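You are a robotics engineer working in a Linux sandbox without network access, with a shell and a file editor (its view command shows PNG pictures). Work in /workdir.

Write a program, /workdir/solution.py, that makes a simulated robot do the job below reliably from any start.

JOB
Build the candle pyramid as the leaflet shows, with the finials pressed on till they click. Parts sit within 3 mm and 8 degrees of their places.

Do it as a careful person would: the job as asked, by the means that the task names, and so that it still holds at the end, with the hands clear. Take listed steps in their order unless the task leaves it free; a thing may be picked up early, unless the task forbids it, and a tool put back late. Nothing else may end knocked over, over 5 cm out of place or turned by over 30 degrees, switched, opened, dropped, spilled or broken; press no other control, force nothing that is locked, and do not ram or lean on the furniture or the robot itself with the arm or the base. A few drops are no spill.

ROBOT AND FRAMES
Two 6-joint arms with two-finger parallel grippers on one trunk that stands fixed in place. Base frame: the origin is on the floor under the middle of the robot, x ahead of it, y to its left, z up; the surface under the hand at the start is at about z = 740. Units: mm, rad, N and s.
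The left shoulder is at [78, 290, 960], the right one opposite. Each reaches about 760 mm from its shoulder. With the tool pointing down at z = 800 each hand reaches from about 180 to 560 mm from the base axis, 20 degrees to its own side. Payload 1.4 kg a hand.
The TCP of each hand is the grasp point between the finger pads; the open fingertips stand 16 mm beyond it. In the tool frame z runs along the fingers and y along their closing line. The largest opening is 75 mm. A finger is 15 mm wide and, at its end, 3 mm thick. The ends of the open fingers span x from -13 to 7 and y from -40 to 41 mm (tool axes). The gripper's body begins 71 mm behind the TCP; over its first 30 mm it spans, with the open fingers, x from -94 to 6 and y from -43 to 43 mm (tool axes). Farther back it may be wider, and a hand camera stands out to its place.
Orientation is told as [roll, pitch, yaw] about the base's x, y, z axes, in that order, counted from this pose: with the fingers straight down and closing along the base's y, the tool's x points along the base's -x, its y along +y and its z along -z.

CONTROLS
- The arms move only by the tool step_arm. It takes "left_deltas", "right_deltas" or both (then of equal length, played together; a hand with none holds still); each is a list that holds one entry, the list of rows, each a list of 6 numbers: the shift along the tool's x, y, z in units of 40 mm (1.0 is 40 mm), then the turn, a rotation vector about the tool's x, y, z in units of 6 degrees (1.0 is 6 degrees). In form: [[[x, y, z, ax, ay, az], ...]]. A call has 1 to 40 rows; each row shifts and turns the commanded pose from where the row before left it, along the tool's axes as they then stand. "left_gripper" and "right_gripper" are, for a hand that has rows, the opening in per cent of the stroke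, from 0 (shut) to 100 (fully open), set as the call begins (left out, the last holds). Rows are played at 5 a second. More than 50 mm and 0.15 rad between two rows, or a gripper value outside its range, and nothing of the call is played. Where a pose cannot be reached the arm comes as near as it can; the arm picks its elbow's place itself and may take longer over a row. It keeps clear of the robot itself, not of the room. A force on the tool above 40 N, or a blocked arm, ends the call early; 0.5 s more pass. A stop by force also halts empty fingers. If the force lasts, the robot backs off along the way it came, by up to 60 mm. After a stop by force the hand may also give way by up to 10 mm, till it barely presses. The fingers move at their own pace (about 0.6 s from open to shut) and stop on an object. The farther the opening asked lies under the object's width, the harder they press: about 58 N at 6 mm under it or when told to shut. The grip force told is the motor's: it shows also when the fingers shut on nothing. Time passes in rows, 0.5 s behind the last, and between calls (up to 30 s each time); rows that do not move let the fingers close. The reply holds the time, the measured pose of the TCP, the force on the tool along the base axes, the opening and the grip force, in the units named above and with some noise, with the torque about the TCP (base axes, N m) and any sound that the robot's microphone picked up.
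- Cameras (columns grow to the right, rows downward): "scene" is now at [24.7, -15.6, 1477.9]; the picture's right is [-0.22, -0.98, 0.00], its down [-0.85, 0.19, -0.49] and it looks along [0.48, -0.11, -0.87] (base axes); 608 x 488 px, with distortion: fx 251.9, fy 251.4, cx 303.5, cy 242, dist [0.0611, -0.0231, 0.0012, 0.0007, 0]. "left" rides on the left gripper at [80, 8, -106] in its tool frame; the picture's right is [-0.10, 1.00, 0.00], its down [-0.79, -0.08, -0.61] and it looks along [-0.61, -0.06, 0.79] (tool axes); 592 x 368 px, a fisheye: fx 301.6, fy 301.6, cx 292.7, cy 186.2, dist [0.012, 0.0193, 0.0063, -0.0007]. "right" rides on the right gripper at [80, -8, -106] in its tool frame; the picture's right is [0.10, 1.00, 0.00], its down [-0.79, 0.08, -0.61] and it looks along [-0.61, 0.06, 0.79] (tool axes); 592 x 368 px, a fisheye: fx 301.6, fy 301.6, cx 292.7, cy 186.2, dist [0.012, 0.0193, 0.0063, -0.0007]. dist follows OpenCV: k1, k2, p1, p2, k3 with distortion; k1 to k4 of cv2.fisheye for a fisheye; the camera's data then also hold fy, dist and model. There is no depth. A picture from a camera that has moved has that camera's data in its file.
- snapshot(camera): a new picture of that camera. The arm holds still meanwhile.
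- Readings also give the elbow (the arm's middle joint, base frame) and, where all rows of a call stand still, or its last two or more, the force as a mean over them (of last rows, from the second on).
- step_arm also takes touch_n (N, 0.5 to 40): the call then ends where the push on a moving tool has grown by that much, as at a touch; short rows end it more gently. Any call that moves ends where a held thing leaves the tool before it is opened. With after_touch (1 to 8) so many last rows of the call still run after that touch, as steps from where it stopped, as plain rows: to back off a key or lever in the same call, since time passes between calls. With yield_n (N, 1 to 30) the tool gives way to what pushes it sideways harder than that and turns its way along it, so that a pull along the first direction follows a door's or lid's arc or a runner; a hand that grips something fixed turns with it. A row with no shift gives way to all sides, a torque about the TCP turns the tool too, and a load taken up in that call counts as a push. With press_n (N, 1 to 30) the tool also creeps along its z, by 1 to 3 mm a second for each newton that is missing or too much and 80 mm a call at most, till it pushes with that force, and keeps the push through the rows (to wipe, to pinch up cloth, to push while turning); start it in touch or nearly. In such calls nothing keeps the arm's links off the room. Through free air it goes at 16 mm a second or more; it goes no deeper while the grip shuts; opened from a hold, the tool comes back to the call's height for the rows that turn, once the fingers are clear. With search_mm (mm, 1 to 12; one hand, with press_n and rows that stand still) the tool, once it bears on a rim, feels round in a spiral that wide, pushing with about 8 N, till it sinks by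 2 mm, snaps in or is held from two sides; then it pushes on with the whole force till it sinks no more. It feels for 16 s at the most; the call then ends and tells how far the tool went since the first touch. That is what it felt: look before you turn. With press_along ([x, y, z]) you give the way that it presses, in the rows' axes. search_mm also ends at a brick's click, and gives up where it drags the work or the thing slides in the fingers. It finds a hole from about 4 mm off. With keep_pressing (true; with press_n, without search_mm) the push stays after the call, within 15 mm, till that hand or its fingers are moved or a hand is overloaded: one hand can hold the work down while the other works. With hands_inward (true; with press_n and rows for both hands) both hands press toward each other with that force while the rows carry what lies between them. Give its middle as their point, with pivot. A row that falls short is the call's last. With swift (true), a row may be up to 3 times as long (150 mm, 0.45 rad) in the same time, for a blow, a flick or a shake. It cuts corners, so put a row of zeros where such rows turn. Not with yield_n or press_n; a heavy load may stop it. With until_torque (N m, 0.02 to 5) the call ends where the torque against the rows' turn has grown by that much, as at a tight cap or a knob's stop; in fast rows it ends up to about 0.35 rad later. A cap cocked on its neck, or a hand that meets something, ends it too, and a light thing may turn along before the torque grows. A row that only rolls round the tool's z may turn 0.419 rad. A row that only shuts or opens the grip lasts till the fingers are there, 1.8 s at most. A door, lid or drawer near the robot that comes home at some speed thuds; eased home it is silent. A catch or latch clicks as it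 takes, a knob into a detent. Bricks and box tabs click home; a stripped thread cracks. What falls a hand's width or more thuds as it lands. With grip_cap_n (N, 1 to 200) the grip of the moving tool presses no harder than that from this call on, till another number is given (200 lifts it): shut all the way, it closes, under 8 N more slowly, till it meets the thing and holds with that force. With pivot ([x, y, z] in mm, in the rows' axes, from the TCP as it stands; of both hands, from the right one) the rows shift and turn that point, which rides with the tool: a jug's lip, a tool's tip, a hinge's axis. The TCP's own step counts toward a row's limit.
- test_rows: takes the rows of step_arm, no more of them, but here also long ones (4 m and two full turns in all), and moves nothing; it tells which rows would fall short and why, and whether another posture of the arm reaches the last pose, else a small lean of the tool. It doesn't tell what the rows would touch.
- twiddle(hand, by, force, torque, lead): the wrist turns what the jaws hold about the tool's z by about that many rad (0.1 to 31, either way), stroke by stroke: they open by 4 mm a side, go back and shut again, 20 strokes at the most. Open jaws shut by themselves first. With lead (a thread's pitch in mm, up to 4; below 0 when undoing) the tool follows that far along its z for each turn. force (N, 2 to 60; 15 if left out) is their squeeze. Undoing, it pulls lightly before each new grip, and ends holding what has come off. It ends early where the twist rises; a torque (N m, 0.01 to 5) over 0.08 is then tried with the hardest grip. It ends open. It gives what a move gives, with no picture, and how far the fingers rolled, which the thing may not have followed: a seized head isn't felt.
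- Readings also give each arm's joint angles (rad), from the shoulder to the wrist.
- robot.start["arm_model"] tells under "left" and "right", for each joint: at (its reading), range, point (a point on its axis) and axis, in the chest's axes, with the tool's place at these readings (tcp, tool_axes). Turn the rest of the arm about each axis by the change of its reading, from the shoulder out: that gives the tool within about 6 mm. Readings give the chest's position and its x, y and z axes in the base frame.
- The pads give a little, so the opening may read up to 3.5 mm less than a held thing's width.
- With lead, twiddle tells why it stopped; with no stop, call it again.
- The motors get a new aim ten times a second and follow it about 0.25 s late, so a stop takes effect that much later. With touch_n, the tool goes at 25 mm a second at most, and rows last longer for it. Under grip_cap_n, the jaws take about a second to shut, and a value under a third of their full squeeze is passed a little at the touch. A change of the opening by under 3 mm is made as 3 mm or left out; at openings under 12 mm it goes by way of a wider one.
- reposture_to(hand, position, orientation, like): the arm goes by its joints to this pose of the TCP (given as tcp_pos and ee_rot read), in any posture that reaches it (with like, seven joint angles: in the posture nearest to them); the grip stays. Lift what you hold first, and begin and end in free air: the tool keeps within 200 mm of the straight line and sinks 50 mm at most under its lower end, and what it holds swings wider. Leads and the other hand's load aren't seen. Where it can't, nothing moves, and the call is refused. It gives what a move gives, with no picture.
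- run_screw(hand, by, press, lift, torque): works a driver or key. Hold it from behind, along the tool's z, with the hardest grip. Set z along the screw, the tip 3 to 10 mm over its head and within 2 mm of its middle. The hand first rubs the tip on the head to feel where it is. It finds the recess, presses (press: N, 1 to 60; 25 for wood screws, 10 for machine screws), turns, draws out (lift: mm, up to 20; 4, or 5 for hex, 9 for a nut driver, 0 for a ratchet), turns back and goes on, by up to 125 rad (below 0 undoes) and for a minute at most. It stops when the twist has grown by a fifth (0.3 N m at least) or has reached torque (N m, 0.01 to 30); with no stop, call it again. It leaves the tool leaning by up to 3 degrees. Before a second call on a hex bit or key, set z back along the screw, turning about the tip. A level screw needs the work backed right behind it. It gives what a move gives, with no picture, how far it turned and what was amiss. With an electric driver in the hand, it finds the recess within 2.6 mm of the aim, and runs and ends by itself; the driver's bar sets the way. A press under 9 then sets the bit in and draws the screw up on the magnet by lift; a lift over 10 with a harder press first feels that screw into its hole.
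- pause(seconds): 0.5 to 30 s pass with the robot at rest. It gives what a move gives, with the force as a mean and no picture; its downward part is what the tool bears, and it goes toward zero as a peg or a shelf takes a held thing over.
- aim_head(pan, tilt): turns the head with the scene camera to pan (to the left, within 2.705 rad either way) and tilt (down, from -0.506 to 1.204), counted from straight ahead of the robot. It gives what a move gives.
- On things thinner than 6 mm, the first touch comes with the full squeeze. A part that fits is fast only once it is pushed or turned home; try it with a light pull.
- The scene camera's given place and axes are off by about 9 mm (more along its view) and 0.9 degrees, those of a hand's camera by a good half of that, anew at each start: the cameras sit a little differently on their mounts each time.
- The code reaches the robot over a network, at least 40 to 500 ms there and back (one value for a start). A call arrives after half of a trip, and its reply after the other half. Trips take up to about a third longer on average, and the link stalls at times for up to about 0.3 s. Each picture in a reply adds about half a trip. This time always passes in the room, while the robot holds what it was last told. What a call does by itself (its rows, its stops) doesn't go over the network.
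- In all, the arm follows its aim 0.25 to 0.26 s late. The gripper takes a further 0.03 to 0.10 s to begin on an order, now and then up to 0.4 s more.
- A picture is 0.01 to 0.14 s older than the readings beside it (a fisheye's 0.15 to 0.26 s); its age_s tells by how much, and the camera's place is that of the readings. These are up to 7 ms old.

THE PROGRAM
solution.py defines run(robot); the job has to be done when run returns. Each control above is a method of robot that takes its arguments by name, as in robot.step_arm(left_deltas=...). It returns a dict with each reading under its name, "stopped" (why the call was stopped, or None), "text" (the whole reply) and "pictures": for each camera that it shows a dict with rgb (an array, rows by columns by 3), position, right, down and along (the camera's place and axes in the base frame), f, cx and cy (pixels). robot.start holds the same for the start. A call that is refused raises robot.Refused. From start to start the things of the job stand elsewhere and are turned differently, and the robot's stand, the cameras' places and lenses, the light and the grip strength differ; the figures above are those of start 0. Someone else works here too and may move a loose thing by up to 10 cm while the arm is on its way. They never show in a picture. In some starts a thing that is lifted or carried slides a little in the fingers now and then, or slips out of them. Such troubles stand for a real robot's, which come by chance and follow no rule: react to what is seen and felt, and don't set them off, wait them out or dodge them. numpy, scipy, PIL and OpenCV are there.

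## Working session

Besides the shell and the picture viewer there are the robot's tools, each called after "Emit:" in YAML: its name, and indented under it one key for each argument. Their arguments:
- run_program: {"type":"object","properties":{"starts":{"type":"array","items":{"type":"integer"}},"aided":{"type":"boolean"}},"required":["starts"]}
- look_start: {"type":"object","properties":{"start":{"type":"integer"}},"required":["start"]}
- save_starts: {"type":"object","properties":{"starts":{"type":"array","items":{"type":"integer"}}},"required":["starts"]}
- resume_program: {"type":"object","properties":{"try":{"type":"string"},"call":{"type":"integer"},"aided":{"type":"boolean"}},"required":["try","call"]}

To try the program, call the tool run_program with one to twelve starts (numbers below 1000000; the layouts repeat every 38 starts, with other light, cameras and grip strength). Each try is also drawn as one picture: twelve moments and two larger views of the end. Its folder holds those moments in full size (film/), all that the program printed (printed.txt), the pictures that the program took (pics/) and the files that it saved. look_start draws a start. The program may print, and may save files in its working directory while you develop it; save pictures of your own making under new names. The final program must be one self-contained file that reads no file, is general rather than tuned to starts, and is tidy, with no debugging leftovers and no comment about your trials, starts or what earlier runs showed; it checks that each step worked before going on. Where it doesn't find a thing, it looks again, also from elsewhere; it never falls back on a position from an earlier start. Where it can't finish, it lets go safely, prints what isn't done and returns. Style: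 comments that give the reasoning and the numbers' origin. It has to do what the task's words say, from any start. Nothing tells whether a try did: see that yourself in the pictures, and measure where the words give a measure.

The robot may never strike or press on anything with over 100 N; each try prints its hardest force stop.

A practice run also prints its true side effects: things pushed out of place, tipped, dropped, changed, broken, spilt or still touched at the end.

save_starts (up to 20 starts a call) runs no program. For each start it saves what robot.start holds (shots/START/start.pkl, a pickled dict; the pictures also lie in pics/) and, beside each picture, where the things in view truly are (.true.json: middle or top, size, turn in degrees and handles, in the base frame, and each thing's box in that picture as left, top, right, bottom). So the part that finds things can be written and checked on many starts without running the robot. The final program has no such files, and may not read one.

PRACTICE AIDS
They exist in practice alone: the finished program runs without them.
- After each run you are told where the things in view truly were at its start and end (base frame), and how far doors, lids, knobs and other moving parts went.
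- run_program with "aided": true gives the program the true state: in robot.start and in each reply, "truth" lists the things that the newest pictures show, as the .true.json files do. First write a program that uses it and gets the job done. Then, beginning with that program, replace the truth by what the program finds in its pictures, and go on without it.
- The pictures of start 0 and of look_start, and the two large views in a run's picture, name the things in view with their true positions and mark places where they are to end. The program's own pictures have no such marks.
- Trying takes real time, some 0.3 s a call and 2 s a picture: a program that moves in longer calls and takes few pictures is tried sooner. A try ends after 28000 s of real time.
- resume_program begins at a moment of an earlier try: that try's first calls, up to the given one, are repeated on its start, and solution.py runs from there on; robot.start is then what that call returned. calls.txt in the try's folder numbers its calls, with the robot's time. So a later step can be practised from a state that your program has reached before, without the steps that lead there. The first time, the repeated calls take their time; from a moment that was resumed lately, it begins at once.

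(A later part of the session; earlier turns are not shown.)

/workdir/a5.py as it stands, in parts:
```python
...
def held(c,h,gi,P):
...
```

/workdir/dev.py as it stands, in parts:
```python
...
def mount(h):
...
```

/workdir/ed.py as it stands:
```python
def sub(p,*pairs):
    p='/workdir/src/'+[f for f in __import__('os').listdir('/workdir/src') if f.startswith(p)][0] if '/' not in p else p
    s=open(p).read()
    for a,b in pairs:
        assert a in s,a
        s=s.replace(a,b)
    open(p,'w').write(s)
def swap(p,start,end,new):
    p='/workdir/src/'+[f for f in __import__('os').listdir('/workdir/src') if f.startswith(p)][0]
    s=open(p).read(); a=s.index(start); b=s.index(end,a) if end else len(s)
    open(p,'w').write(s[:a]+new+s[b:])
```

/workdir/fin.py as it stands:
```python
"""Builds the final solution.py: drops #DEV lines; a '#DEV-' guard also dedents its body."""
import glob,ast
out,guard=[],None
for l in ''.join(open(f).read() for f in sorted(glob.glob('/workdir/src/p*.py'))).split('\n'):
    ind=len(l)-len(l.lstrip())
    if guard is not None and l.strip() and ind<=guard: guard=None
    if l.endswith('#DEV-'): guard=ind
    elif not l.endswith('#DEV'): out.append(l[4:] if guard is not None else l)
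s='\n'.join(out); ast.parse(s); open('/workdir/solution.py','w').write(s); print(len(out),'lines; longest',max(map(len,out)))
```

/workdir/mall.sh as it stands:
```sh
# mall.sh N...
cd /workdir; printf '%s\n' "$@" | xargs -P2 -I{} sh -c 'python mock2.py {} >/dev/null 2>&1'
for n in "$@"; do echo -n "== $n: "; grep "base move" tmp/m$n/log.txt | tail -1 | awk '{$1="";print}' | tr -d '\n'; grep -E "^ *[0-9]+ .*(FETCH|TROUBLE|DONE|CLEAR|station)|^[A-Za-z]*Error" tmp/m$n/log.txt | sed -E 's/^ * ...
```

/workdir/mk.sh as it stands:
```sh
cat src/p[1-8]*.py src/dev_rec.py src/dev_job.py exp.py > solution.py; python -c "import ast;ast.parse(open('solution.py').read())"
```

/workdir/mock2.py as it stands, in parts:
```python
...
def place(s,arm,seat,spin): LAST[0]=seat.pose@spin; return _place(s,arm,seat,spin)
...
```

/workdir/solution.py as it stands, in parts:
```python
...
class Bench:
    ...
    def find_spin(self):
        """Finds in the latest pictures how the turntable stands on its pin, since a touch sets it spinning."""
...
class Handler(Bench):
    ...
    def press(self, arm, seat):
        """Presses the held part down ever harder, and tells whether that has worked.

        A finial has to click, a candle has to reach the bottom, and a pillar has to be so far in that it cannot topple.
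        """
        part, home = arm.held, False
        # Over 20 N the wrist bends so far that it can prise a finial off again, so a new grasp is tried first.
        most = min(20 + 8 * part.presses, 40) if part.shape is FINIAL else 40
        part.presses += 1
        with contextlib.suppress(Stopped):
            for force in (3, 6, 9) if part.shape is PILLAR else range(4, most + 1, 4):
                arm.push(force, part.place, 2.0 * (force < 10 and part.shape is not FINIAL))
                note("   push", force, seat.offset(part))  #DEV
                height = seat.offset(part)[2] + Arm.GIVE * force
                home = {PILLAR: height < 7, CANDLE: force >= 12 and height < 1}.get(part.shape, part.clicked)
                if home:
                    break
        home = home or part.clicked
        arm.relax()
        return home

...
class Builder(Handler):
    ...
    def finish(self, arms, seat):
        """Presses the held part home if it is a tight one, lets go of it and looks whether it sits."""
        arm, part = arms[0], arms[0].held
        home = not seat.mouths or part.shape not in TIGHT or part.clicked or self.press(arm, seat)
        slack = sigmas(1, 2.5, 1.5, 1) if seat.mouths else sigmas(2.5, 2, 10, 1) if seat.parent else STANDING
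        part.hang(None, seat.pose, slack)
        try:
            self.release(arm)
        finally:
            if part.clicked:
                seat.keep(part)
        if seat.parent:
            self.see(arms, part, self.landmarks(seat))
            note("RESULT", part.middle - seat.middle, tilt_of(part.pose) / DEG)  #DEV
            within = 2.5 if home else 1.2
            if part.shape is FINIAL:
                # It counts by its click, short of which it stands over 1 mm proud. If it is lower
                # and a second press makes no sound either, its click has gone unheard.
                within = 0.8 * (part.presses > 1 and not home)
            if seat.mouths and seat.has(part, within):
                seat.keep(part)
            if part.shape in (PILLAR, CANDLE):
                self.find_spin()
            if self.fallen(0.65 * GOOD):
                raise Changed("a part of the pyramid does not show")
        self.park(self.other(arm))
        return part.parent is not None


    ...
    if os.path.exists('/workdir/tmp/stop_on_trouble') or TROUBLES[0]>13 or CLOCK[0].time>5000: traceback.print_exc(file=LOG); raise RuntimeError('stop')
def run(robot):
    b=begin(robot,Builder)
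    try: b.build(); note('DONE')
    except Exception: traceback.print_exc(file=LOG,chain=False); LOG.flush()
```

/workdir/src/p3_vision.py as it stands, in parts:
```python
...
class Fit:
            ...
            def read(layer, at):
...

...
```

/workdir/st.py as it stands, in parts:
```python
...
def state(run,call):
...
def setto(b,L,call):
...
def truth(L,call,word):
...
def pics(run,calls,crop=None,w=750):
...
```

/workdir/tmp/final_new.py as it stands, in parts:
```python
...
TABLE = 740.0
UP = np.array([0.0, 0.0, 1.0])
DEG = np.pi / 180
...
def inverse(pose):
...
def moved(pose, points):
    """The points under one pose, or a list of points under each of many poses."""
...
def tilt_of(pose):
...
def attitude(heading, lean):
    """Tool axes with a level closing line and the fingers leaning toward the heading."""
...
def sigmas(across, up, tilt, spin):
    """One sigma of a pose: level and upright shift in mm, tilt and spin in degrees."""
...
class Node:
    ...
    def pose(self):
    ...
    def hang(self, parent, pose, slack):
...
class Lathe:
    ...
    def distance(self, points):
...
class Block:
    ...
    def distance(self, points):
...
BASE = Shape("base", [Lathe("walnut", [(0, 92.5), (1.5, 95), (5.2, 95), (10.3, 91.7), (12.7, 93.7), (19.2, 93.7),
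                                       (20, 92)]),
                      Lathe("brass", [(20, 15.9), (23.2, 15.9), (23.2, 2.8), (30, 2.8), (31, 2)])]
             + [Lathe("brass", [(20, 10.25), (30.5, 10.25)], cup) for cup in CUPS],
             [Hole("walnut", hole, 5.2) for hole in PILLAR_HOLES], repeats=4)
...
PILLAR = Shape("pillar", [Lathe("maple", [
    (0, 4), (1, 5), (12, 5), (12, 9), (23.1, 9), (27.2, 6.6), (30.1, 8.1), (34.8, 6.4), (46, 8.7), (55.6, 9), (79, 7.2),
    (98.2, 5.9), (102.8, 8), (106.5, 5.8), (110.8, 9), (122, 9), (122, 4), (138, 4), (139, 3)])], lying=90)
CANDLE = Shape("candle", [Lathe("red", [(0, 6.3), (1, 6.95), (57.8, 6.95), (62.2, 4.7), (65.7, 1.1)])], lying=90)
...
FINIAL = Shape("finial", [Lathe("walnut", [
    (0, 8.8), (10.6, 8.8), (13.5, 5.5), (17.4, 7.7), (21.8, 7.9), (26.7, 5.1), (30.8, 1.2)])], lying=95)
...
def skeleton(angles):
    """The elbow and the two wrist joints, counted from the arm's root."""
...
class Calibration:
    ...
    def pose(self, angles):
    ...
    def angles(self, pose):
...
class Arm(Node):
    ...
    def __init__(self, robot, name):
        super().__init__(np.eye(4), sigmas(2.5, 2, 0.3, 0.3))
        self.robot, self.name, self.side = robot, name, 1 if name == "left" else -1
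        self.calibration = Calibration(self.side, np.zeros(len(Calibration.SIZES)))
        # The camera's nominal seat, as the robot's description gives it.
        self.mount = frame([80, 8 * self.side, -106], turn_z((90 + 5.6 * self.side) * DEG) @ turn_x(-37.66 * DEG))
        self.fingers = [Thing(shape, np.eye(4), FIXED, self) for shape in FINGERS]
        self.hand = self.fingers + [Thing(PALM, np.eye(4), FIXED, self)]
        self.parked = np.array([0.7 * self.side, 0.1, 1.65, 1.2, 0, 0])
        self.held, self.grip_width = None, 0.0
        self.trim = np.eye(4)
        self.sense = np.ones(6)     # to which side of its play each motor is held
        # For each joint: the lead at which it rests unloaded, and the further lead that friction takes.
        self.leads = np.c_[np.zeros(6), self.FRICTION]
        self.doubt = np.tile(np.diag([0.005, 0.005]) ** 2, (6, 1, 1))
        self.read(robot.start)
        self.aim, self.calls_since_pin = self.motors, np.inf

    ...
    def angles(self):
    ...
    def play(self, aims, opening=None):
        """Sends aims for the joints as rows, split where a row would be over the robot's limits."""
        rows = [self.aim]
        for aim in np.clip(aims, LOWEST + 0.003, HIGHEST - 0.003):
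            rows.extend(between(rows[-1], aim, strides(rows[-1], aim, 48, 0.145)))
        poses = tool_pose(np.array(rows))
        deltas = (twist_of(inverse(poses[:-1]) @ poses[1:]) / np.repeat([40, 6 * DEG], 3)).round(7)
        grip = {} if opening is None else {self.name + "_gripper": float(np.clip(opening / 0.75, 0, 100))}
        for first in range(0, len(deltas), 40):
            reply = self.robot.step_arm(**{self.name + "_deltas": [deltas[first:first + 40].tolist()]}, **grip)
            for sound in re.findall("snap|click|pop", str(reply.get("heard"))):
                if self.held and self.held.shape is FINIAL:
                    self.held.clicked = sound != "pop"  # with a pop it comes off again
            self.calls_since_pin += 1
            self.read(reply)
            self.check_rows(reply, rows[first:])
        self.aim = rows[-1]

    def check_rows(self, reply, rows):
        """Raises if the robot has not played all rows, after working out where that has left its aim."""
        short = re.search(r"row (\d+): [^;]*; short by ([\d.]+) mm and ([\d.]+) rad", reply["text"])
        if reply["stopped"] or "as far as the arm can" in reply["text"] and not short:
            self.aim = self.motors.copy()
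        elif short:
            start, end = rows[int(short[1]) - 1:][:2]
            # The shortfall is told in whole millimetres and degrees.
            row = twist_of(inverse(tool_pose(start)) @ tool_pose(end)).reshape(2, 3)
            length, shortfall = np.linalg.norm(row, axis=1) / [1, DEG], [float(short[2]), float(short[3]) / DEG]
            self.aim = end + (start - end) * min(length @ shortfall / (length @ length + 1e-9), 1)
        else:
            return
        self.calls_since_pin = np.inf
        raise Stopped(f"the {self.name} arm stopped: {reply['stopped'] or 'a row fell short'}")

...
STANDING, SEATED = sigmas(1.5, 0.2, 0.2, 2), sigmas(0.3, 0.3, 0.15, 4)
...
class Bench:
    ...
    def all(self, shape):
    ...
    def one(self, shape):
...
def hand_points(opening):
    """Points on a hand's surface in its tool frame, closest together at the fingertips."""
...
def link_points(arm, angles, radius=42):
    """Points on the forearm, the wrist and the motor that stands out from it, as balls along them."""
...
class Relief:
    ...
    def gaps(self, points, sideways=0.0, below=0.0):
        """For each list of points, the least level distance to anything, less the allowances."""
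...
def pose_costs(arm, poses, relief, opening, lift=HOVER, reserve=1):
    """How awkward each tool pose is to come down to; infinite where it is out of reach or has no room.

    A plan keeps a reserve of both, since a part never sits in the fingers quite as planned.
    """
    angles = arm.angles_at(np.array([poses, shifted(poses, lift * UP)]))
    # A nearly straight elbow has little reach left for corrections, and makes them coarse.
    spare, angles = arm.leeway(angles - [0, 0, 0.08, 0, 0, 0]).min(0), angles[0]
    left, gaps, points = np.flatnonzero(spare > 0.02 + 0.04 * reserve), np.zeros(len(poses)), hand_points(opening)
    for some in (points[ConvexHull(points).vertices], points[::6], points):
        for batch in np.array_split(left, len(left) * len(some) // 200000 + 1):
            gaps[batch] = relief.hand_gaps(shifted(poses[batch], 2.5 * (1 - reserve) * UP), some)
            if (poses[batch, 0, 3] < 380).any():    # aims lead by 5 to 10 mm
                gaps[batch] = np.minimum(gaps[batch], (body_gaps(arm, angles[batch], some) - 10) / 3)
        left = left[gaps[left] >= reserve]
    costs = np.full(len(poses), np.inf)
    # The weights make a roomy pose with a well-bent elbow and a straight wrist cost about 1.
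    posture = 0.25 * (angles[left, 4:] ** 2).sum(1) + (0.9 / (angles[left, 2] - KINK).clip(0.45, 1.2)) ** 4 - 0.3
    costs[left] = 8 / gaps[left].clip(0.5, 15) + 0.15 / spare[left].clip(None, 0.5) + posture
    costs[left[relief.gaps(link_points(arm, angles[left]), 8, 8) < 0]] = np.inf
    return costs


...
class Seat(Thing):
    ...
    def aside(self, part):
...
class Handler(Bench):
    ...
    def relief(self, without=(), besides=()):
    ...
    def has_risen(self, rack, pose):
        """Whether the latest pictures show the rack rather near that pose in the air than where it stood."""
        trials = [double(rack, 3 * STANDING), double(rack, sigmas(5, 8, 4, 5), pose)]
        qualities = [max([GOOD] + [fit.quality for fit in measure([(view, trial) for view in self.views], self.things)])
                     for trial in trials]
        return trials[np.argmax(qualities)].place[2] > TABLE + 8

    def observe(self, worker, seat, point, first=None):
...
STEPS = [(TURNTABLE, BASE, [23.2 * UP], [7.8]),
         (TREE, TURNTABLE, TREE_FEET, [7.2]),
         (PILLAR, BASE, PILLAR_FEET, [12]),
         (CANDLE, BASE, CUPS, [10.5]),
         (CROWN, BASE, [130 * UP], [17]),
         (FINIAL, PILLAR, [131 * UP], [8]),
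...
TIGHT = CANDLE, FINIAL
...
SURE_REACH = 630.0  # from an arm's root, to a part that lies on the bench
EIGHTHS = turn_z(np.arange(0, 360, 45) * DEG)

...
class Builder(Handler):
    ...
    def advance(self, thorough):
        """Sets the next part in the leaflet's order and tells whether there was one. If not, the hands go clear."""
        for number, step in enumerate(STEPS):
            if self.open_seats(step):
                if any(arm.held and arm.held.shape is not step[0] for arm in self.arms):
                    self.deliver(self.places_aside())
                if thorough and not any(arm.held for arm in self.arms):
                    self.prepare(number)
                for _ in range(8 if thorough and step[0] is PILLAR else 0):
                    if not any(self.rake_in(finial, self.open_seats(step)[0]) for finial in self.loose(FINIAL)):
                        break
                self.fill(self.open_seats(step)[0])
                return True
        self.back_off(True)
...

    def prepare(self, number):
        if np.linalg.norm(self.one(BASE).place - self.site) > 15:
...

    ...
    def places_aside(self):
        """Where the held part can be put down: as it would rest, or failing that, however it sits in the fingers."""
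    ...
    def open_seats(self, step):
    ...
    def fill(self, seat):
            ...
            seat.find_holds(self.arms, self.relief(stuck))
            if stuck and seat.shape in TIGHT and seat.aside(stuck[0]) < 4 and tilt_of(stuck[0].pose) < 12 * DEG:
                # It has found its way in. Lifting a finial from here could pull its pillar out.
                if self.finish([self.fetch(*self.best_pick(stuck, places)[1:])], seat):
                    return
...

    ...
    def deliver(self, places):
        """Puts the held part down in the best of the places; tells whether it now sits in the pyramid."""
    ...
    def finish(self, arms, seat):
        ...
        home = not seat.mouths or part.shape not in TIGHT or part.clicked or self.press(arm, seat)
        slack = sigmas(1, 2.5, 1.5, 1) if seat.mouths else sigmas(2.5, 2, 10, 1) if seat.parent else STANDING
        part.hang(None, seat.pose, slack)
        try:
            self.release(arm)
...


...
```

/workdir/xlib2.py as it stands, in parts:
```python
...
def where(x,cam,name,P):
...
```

```bash
cd /workdir && cat > tmp/x10.py <<'EOF'
exec(open('/workdir/st.py').read())
b,L=state('046_start132',940)
a=b.arms[1]
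for c in range(935,945):
    setto(b,L,c); P=hand_points(a.opening); W=moved(a.pose,P); out=[]
    for t in b.things:
        if t.foot is not None:
            d=t.shape.distance(moved(inverse(t.pose),W)); out.append((d.min().round(1),t.shape.name,t.place.round().tolist(),P[d.argmin()].round().tolist()))
    print(c,L[c][0],a.place,L[c][2].get('right_wrist_force'),min(out))
print(attitude(0,0).T@a.pose[:3,:3], a.angles)
for c in (935,939,950): print(c,truth(L,c,'finial'),truth(L,c,'crown'),truth(L,c,'pyramid base'))
print(b.one(BASE).middle)
pics('046_start132',[934,938])
EOF
python tmp/x10.py
```

```text
935 snapshot [ 359.54 -120.49  807.88] None (np.float64(33.0), 'crown', [433.0, 17.0, 871.0], [-28.0, -48.0, -90.0])
936 step_arm [ 359.89 -121.66  806.24] [-1.6, -3.0, -0.3] (np.float64(32.5), 'crown', [433.0, 17.0, 871.0], [-28.0, -48.0, -90.0])
937 step_arm [ 363.07 -117.5   807.32] [-0.3, -0.3, -0.8] (np.float64(28.6), 'crown', [433.0, 17.0, 871.0], [-28.0, -48.0, -90.0])
938 step_arm [ 366.63 -112.8   764.49] [-0.7, -2.2, 1.8] (np.float64(27.2), 'pillar', [392.0, -25.0, 749.0], [-19.0, -48.0, -69.0])
939 snapshot [ 366.63 -112.8   764.49] None (np.float64(27.2), 'pillar', [392.0, -25.0, 749.0], [-19.0, -48.0, -69.0])
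940 step_arm [ 367.28 -112.18  763.85] [-1.1, -1.7, 1.9] (np.float64(26.5), 'pillar', [392.0, -25.0, 749.0], [-19.0, -48.0, -69.0])
941 step_arm [ 369.87 -110.42  764.04] [-0.1, -0.3, 0.7] (np.float64(23.5), 'pillar', [392.0, -25.0, 749.0], [-19.0, -48.0, -69.0])
942 step_arm [ 369.55 -110.25  763.8 ] [-0.2, 0.4, 1.6] (np.float64(23.6), 'pillar', [392.0, -25.0, 749.0], [-19.0, -48.0, -69.0])
943 step_arm [ 369.64 -109.01  763.91] [-2.0, -2.5, -0.7] (np.float64(22.9), 'pillar', [392.0, -25.0, 749.0], [-19.0, -48.0, -69.0])
944 step_arm [ 370.41 -107.36  855.61] [0.8, -0.6, -0.9] (np.float64(32.8), 'crown', [433.0, 17.0, 871.0], [-36.0, -32.0, -40.0])
[[-0.68  0.68 -0.27]
 [-0.65 -0.73 -0.2 ]
 [-0.33  0.03  0.94]] [ 0.81  0.45  1.9   0.82  0.37 -1.53]
935 [] [([424.0, 13.0, 883.0], 0)] [([425.0, 13.0, 755.0], 0)]
939 [] [([427.0, 14.0, 883.0], 0)] [([425.0, 13.0, 755.0], 0)]
950 [] [([425.0, 13.0, 883.0], 0)] [([425.0, 13.0, 755.0], 0)]
[432.4   16.74 756.27]
```

```bash
cd /workdir && cat >> tmp/x10.py <<'EOF'
setto(b,L,939)
print('in tool frame')
for t in b.things:
    if t.foot is not None and t.shape in(FINIAL,PILLAR,CANDLE): print(t.shape.name,t.place,moved(inverse(a.pose),moved(t.pose,t.shape.height*UP)))
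print('eye',moved(a.pose,a.mount[:3,3]), skeleton(a.angles+a.calibration.zeros)+a.calibration.root)
print(a.pose)
EOF
python tmp/x10.py | sed -n '/in tool/,$p'
```

```text
in tool frame
pillar [474.45 -23.17 748.62] [  53.33 -144.5  -106.34]
pillar [472.31  58.91 748.54] [  -3.09 -201.03 -124.53]
pillar [392.46 -25.37 749.08] [   0.8   -85.35 -128.  ]
pillar [390.26  56.62 748.93] [ -55.61 -142.08 -146.1 ]
candle [512.39  18.89 760.32] [  29.15 -198.51  -47.54]
candle [434.57 -63.22 760.91] [ 32.92 -85.49 -51.01]
candle [430.28  96.72 760.63] [ -77.11 -196.15  -86.32]
candle [352.45  14.6  761.22] [-73.33 -83.13 -89.8 ]
finial [475.18 -22.92 879.61] [  61.13 -145.42 -127.75]
finial [472.62  58.91 879.59] [   4.64 -201.71 -146.02]
eye [ 397.9  -127.42  891.47] [[ 181.   -168.16 1167.95]
 [ 294.39  -47.96  977.37]
 [ 295.27  -47.03  903.39]]
[[   0.66   -0.7     0.26  366.63]
 [  -0.67   -0.71   -0.22 -112.8 ]
 [   0.34   -0.04   -0.94  764.49]
 [   0.      0.      0.      1.  ]]
```

View /workdir/tmp/a.png

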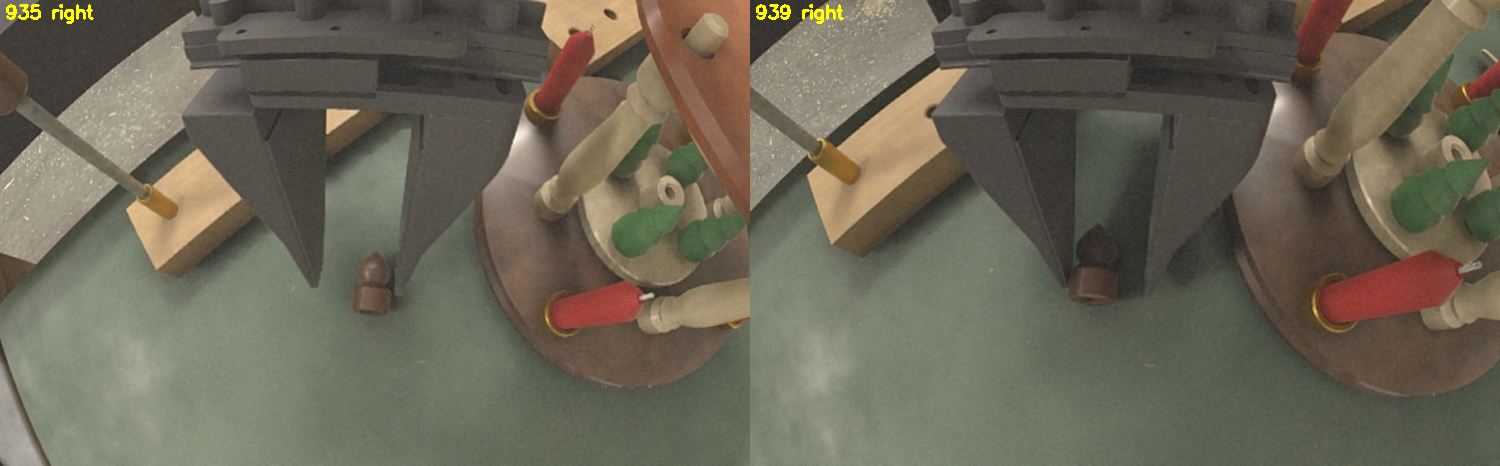

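```bash
cd /workdir && cp -r src tmp/src_bak9 && cat > tmp/e65.py <<'EOF'
import sys; sys.path.insert(0,'/workdir')
from ed import *
sub('p4',('''            for sound in re.findall("snap|click|pop", str(reply.get("heard"))):
                if self.held and self.held.shape is FINIAL:
                    self.held.clicked = sound != "pop"  # with a pop it comes off again
''','''            self.listen(reply)
'''),
('''    def check_rows(self''','''    def listen(self, reply):
        """A finial snaps on and pops off: the held one, or one that this arm has bumped, which may snap back."""
        own = self.held and self.held.shape is FINIAL
        for sound in re.findall("snap|click|pop", str(reply.get("heard"))):
            if sound == "pop" and own and self.held.clicked:
                self.held.clicked = False
            elif sound == "pop":
                self.pops += 1
            elif self.pops:
                self.pops -= 1
            elif own:
                self.held.clicked = True

    def check_rows(self'''),
('''        self.trim = np.eye(4)
        self.sense = np.ones(6) ''','''        self.pops = 0               # how many finials it has bumped loose
        self.trim = np.eye(4)       # what the last look has changed in the tool's pose
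        self.sense = np.ones(6) '''))
sub('p6',('''    costs[left[relief.gaps(link_points(arm, angles[left]), 8, 8) < 0]] = np.inf
''','''    # No camera measures the links, so their places are known to a centimetre only.
    room = relief.gaps(link_points(arm, angles[left]), 8, 8)
    costs[left] += np.where(room < 0, np.inf, (12 - room).clip(0) / 3)
'''))
sub('p7',('''        return trials[np.argmax(qualities)].place[2] > TABLE + 8
''','''        return qualities[1] > qualities[0] + 0.05 and trials[1].place[2] > TABLE + 8
'''),
('''Whether the latest pictures show the rack rather near that pose in the air than where it stood.''',
 '''Whether the rack fits the latest pictures clearly better near that pose in the air than where it stood.'''))
sub('p8',('''        for number, step in enumerate(STEPS):
            if self.open_seats(step):
''','''        self.heed_pops()
        for number, step in enumerate(STEPS):
            if self.open_seats(step):
'''),
('''    def prepare(self, number):''','''    def heed_pops(self):
        """A finial that was bumped loose looks like the others, so all of them are then pressed again."""
        for arm in self.arms:
            for finial in self.all(FINIAL) if arm.pops else ():
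                if finial.foot is not None:
                    finial.hang(None, finial.pose, RELEASED)
                    finial.foot, finial.clicked, finial.presses = None, False, 1
            arm.pops = 0

    def prepare(self, number):'''),
('''slack = sigmas(1, 2.5, 1.5, 1) if seat.mouths else sigmas(2.5, 2, 10, 1) if seat.parent else STANDING
        part.hang(None, seat.pose, slack)
''','''part.hang(None, seat.pose, RELEASED if seat.mouths else LEANING if seat.parent else STANDING)
'''),
('''EIGHTHS = turn_z''','''RELEASED, LEANING = sigmas(1, 2.5, 1.5, 1), sigmas(2.5, 2, 10, 1)   # a part let go in its seat, a tree in a cup
EIGHTHS = turn_z'''),
('''            if stuck and seat.shape in TIGHT and seat.aside(stuck[0]) < 4 and tilt_of(stuck[0].pose) < 12 * DEG:
                # It has found its way in. Lifting a finial from here could pull its pillar out.
''','''            if stuck and any(arm.held for arm in self.arms):
                self.deliver(self.places_aside())
                continue
            if stuck and seat.shape in TIGHT and seat.aside(stuck[0]) < 4 and tilt_of(stuck[0].pose) < 12 * DEG:
                # It has found its way in. Lifting a finial from here could pull its pillar out.
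'''))
EOF
python tmp/e65.py && python fin.py && bash mk.sh && grep -n "def fill" -A32 src/p8*.py
```

```text
2732 lines; longest 120
401:    def fill(self, seat):
402-        """Brings a part to the seat, by way of places on the bench if no one grasp will do."""
403-        for _ in range(5):
404-            relief, places = self.relief(), [seat]
405-            stuck = [part for part in self.loose(seat.shape) if seat.has(part, 30)]
406-            seat.find_holds(self.arms, self.relief(stuck))
407-            if stuck and any(arm.held for arm in self.arms):
408-                self.deliver(self.places_aside())
409-                continue
410-            if stuck and seat.shape in TIGHT and seat.aside(stuck[0]) < 4 and tilt_of(stuck[0].pose) < 12 * DEG:
411-                # It has found its way in. Lifting a finial from here could pull its pillar out.
412-                if self.finish([self.fetch(*self.best_pick(stuck, places)[1:])], seat):
413-                    return
414-                continue
415-            if not any(arm.held for arm in self.arms):
416-                parts = stuck or self.loose(seat.shape)
417-                if parts and all(self.pick_cost(part, self.relief([part])) > 2 * AWKWARD for part in parts):
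418-                    self.shift_rack(parts[0])
419-                    relief = self.relief()
420-                cost, *pick = self.best_pick(parts, places)
421-                if cost > seat.holds.costs.min() + REGRASP + 4:
422-                    places += self.stations(seat, self.relief(parts) if len(parts) == 1 else relief)
423-                    cost, *pick = self.best_pick(parts, places)
424-                note("FETCH", seat.shape.name, "for", seat.place, "cost", cost)  #DEV
425-                self.lift(self.fetch(*pick))
426-            if len(places) == 1 and self.best_place(places)[0] > seat.holds.costs.min() + 3 * REGRASP:
427-                places += self.stations(seat, relief)
428-            if self.deliver(places):
429-                return
430-        raise Trouble(f"the {seat.shape.name} does not come to sit")
431-
432-    def stations(self, seat, relief):
433-        """Free places on the bench, each with the cost of getting a part from there to the seat."""
```

```bash
cd /workdir && cat > tmp/msum.py <<'EOF'
import re,sys,os
for n in range(38):
    f=f'/workdir/tmp/m{n}/log.txt'
    if not os.path.exists(f): print(n,'-'); continue
    t=open(f).read(); c=[float(x) for x in re.findall(r'FETCH.* cost (\S+)',t)]
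    print(n,'D' if ' DONE' in t else 'X','T%d'%t.count('TROUBLE '),'S%d'%t.count('deliver station'),'%.0f'%sum(min(x,50) for x in c))
EOF
python tmp/msum.py > tmp/msum_old.txt; (bash mall.sh $(seq 0 37) > tmp/mall_new.txt 2>&1; python tmp/msum.py > tmp/msum_new.txt; paste -d'>' tmp/msum_old.txt <(cut -d' ' -f2- tmp/msum_new.txt) | tr '\n' ';'; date)
```

```text
Still running in the background as job /tmp/bash_jobs.1000/23c102f07f13 (pid 8102).
```

```bash
cd /workdir; ls -t tmp/m*/log.txt | head -2
```

```text
tmp/m35/log.txt
tmp/m37/log.txt
```

```bash
cat /tmp/bash_jobs.1000/23c102f07f13/stdout; cd /workdir; grep -v DONE tmp/mall_new.txt | cut -c1-400
```

```text
0 D T0 S2 86>D T0 S2 86;1 D T0 S0 70>D T0 S0 73;2 D T0 S3 83>X T1 S3 108;3 D T0 S3 139>D T0 S3 140;4 ->X T0 S0 0;5 D T0 S2 74>D T0 S2 99;6 ->X T0 S0 0;7 D T0 S1 84>D T0 S1 85;8 ->X T0 S0 0;9 ->X T0 S0 0;10 ->X T0 S0 0;11 X T1 S1 127>X T1 S1 125;12 ->X T0 S0 0;13 D T0 S2 100>D T0 S2 108;14 ->X T0 S0 0;15 ->X T0 S0 0;16 D T0 S4 137>D T0 S4 140;17 ->X T0 S0 0;18 D T0 S0 72>D T0 S0 78;19 ->X T0 S0 0;20 ->X T0 S0 0;21 ->X T0 S0 0;22 X T0 S0 2>D T0 S2 111;23 ->X T0 S0 0;24 ->X T0 S0 0;25 D T0 S0 84>X T1 S0 81;26 ->X T0 S0 0;27 ->X T0 S0 0;28 X T0 S0 2>D T0 S4 133;29 ->X T0 S0 0;30 ->X T0 S0 0;31 D T0 S0 83>D T0 S0 83;32 ->X T0 S0 0;33 ->X T0 S0 0;34 ->X T0 S0 0;35 D T0 S1 78>D T0 S0 69;36 ->X T0 S0 0;37 ->X T0 S0 0;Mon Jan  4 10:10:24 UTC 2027
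== 2:  base move base [-30. 51.96 0. ] 42.00 2.07 4.26CLEAR tree [478. -52. 749.] S CLEAR vane wheel [632. 122. 763.] S tu2 tr2 tr3 tr3 tr10 S tr2 pi1 pi1 pi1 ca3 ca3 ca1 ca1 cr2 fi4 fi4 fi6 fiinf TROUBLE no part for this step can be got at RuntimeError: stop cpu=294 mem=331
== 8: FileNotFoundError: [Errno 2] No such file or directory: '/workdir/tmp/survey_8.pkl' == 9: FileNotFoundError: [Errno 2] No such file or directory: '/workdir/tmp/survey_9.pkl' == 10: FileNotFoundError: [Errno 2] No such file or directory: '/workdir/tmp/survey_10.pkl' == 11:  base move base [-34.64 -20. 0. ] 42.00 3.37 4.69tu2 tr2 tr3 tr3 tr14 pi1 pi2 pi1 ca3 ca3 ca1 ca2 cr2 fi4 fi4 fi16 S fi3 
== 23: FileNotFoundError: [Errno 2] No such file or directory: '/workdir/tmp/survey_23.pkl' == 24: FileNotFoundError: [Errno 2] No such file or directory: '/workdir/tmp/survey_24.pkl' == 25:  base move base [-20. -34.64 0. ] -42.00 2.27 4.34tu2 tr2 tr3 tr3 tr2 pi2 pi2 pi1 pi1 ca4 ca3 ca2 ca1 cr5 fi8 fi9 fi10 fi13 TROUBLE the right arm does not reach RuntimeError: stop cpu=174 mem=322
== 36: FileNotFoundError: [Errno 2] No such file or directory: '/workdir/tmp/survey_36.pkl' == 37: FileNotFoundError: [Errno 2] No such file or directory: '/workdir/tmp/survey_37.pkl' 
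```

```bash
cd /workdir; grep -v "^  File\|^    [ ~^]" tmp/m2/log.txt | grep "FETCH fin\|pick\|base move\|CLEAR\|station\|RAKE" | tail -24 | cut -c1-140; grep "base move\|CLEAR\|RAKE" tmp/m2/log.txt | head; echo; grep -B8 TROUBLE tmp/m25/log.txt | cut -c1-140; grep "in [a-z_]*$" tmp/m25/log.txt | awk '{print $NF}' | tr '\n' ' '; echo; grep "FETCH fin\|base move\|CLEAR\|RAKE" -A1 runs/046_start116/log.txt | grep -v "^--\|pin\|settle" | cut -c1-140
```

```text
  95   pick [ 359.87 -107.27  767.21] tilt 0 right 0.98 [ 0.62  0.35 -0.7 ]
 118   pick [ 360.43 -343.81  767.17] tilt 0 right 1.43 [ 0.54 -0.45 -0.71]
 142   pick [ 400.   -380.    749.28] tilt 101 right 2.02 [-0.25  0.25 -0.93]
 151   deliver station [510.04 -92.78 790.9 ] 0.95 [ 0.87 -0.05 -0.5 ]
 162   pick [510.04 -92.78 790.9 ] tilt 20 right 1.14 [ 0.34  0.09 -0.94]
 183 RAKE pick 10.35 7.91
 183   pick [446.98  67.8  822.85] tilt 1 right 1.21 [ 0.73  0.58 -0.35]
 191 RAKE [ 719.28 -150.1   748.41] [-0.99  0.1  -0.09] way [-45.96 -38.57   0.  ] pillar [-0.08 -0.02  1.  ] cost 7.59 inf
 218   pick [483.3  156.46 822.56] tilt 0 left 0.99 [ 0.7  -0.31 -0.64]
 244   pick [465.16 112.22 822.73] tilt 0 right 0.98 [ 0.56  0.51 -0.65]
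 270   pick [501.91 200.54 822.25] tilt 0 left 0.91 [ 0.62 -0.16 -0.77]
 297   pick [451.52 221.27 776.87] tilt 0 left 1.09 [ 0.81 -0.3  -0.5 ]
 328   pick [396.44  88.46 776.99] tilt 0 right 1.08 [ 0.56  0.66 -0.5 ]
 357   pick [433.14 177.38 776.9 ] tilt 0 left 0.91 [ 0.6  -0.22 -0.76]
 386   pick [414.97 132.74 776.96] tilt 0 right 0.91 [ 0.41  0.49 -0.77]
 415   pick [ 649.34 -279.79  752.52] tilt 1 right 1.05 [ 0.69 -0.17 -0.7 ]
 435 FETCH finial for [620.   -42.3  879.13] cost 4.69
 435   pick [ 355.81 -143.66  748.46] tilt 95 right 2.08 [-0.1  -0.33 -0.94]
 460 FETCH finial for [565.46  18.97 878.9 ] cost 4.62
 460   pick [ 352.18 -186.48  748.49] tilt 95 right 1.80 [-0.15 -0.08 -0.98]
 484 FETCH finial for [558.74 -96.84 879.16] cost 6.19
 484   pick [ 353.43 -401.07  748.4 ] tilt 95 right 3.90 [ 0.13 -0.48 -0.87]
 510 FETCH finial for [504.2  -35.57 878.94] cost inf
    self.lift(self.fetch(*pick))
   4   base move base [ 0. 40.  0.] 0.00 59.79 4.20
   4   base move base [ 0. 40.  0.] -14.00 54.46 4.23
   4   base move base [ 0. 60.  0.] 0.00 52.32 4.20
   4   base move base [-30.    51.96   0.  ] -28.00 45.22 4.46
   4   base move base [-30.    51.96   0.  ] 28.00 35.20 4.31
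   4   base move base [ 0. 85.  0.] -28.00 33.77 4.83
   4   base move base [ 0. 60.  0.] -42.00 30.53 4.38
   4   base move base [-30.    51.96   0.  ] -42.00 29.69 4.43
   4 CLEAR tree [478. -52. 749.]
  19   base move base [ 0. 40.  0.] 0.00 44.59 4.20

 446    at grasp [ 0.25 -0.19  0.73]
 447    opening 16.50 18.00 [ 8.23 -4.86 10.85]
 448   deliver SEAT [517.75 -31.96 894.7 ] 8.97 [ 0.95 -0.31  0.09]
 450   pin right [0. 0. 0. 0. 0. 0.] None
 451     settle 0 [-0.1   1.91  1.24] [ 0.09  0.02 -0.36]
 452     settle 0 [0.31 0.17 0.9 ] [-0.08  0.11 -0.03]
 452    observer [ 56.96 212.58  46.78] 0.47 510 47
 453     settle 0 [0.31 0.17 0.  ] [-0.08  0.11 -0.03]
 453 TROUBLE the right arm does not reach
--
Traceback (most recent call last):
  File "/workdir/solution.py", line 2817, in run
    try: b.build(); note('DONE')
         ~~~~~~~^^
  File "/workdir/solution.py", line 2270, in build
    if not self.persist():
           ~~~~~~~~~~~~^^
  File "/workdir/solution.py", line 2342, in persist
    note("TROUBLE", trouble); trouble_hook(self)  #DEV
persist advance fill deliver place enter glide follow run build persist trouble_hook 
  45   base move base [ 0. 40.  0.] 0.00 54.40 4.19
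  45   base move base [ 0. 60.  0.] 0.00 52.26 4.20
  45   base move base [-30.    51.96   0.  ] -28.00 43.60 4.46
  45   base move base [-30.    51.96   0.  ] 28.00 34.16 4.30
  45   base move base [ 0. 85.  0.] -28.00 33.60 4.82
  45   base move base [ 0. 60.  0.] -42.00 30.37 4.65
  45   base move base [-30.    51.96   0.  ] -42.00 29.87 4.42
  45   base move base [-30.    51.96   0.  ] 42.00 29.86 4.26
  45 CLEAR tree [477. -52. 749.]
  45   pick [477.01 -51.89 749.2 ] tilt 101 right 5.21 [ 0.07  0.21 -0.97]
  71   base move base [ 0. 40.  0.] 0.00 39.19 4.20
  71   base move base [ 0. 60.  0.] 0.00 37.06 4.20
  71   base move base [-30.    51.96   0.  ] -28.00 22.01 4.47
  71   base move base [-30.    51.96   0.  ] 28.00 19.64 4.21
  71   base move base [ 0. 85.  0.] -28.00 18.79 4.83
  71   base move base [-42.5   73.61   0.  ] 28.00 16.27 4.20
  71   base move base [ 0. 60.  0.] -42.00 15.20 4.65
  71   base move base [-30.    51.96   0.  ] -42.00 14.69 4.66
  71   base move base [-42.5   73.61   0.  ] -42.00 14.04 4.46
  71 CLEAR vane wheel [631. 122. 763.]
  71   pick [631.38 122.14 763.  ] tilt 0 left 2.19 [ 0.7   0.43 -0.57]
 102   base move base [ 0. 40.  0.] 0.00 27.13 4.20
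 102   base move base [ 0. 60.  0.] 0.00 25.00 4.20
 102   base move base [-30.    51.96   0.  ] -28.00 9.87 4.47
 102   base move base [-30.    51.96   0.  ] 28.00 7.59 4.21
 102   base move base [-42.5   73.61   0.  ] 28.00 2.99 4.20
 102   base move base [-30.    51.96   0.  ] 42.00 2.01 4.26
 106   look 9 cr73 va78 ba72 arm [ 0.2 -0.5  1.2]
 118   base move base [0. 0. 0.] 14.00 59.10 4.20
 118   base move base [ 0. 20.  0.] 0.00 25.27 4.18
 118   base move base [-10.    17.32   0.  ] 0.00 12.25 4.18
 118   base move base [ 0. 20.  0.] 14.00 2.94 4.19
 118   base move base [-10.    17.32   0.  ] 14.00 2.93 4.19
 118   base move base [ 0. 40.  0.] 14.00 2.26 4.19
 118   base move base [-20.    34.64   0.  ] 14.00 1.90 4.19
 393 RAKE pick 10.27 7.83
 393   pick [446.26  67.84 822.59] tilt 1 right 1.21 [ 0.64  0.69 -0.35]
 405 RAKE [ 719.11 -148.98  748.42] [-0.99  0.08 -0.09] way [-45.96 -38.57   0.  ] pillar [-0.08 -0.02  1.  ] cost 7.60 inf
 898 FETCH finial for [610.62 -46.5  879.61] cost 4.41
 898   pick [ 356.24 -143.46  748.48] tilt 95 right 1.85 [-0.1  -0.33 -0.94]
 950 FETCH finial for [561.53  19.28 880.1 ] cost 4.70
 950   pick [ 352.63 -186.11  748.51] tilt 95 right 1.80 [-0.15 -0.08 -0.99]
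1000 FETCH finial for [543.14 -94.68 879.96] cost 5.83
1000   pick [ 353.05 -401.17  748.44] tilt 95 right 3.84 [ 0.13 -0.48 -0.87]
1058 FETCH finial for [495.25 -27.97 880.14] cost 18.99
1058   pick [ 712.61 -175.95  748.37] tilt 95 right 10.18 [ 0.77 -0.02 -0.64]
```

```bash
cd /workdir && cat > tmp/e66.py <<'EOF'
import sys; sys.path.insert(0,'/workdir')
from ed import *
sub('p7',("# Over 20 N the wrist bends so far that it can prise a finial off again, so a new grasp is tried first.","# Taking back a push of over 20 N can pop a finial off again, so a new grasp is tried first."))
sub('p8',('''            if part.shape in (PILLAR, CANDLE):
                self.find_spin()
''','''            if part.parent:
                print(f"A {part.shape.name} has {'clicked on' if part.clicked else 'been seen in its place'}.")
            if part.shape in (PILLAR, CANDLE):
                self.find_spin()
'''))
sub('p9',('''def run(robot):
''','''def run(robot):
    """Builds the pyramid. If that fails, it puts down what it holds, parks the arms and says what is missing."""
'''))
EOF
python tmp/e66.py && python fin.py && python - <<'EOF'
import ast,builtins,re
s=open('/workdir/solution.py').read(); t=ast.parse(s); G={}; exec(s,G)
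stored={n.id for n in ast.walk(t) if isinstance(n,ast.Name) and isinstance(n.ctx,ast.Store)}|{a.arg for a in ast.walk(t) if isinstance(a,ast.arg)}|{f.name for f in ast.walk(t) if isinstance(f,ast.FunctionDef)}
print('undefined',{n.id for n in ast.walk(t) if isinstance(n,ast.Name)}-stored-set(G)-set(dir(builtins)))
names=[f.name for f in ast.walk(t) if isinstance(f,(ast.FunctionDef,ast.ClassDef))]+[n for n in G if n.isupper()]+[n.attr for n in ast.walk(t) if isinstance(n,ast.Attribute) and isinstance(n.ctx,ast.Store)]
print('unused',{n for n in names if len(re.findall(r'\b%s\b'%n,s))<2})
for f in ast.walk(t):
    if isinstance(f,ast.FunctionDef):
        st={n.id for n in ast.walk(f) if isinstance(n,ast.Name) and isinstance(n.ctx,ast.Store)}|{a.arg for a in f.args.args}; ld={n.id for n in ast.walk(f) if isinstance(n,ast.Name) and isinstance(n.ctx,ast.Load)}
        if st-ld-{'_','self'}: print(f.name,st-ld-{'_','self'})
print(re.findall(r'.*(?:DEV|note\(|open\(|pickle|truth).*',s))
EOF
cp solution.py tmp/final_v1.py
```

```text
2735 lines; longest 120
undefined {'trouble'}
unused {'run'}
travel {'across'}
cost {'limit'}
cost {'limit'}
[]
```

```bash
cd /workdir && cmp solution.py tmp/final_v1.py && wc -l solution.py && python -c "import ast;ast.parse(open('solution.py').read())" && ls runs | tail -3 && cat tmp/resume.txt 2>/dev/null; grep -n "open(" solution.py | head
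```

```text
2734 solution.py
046_start140
rp
w
/workdir/runs/044_start84/state1189.pkl
```

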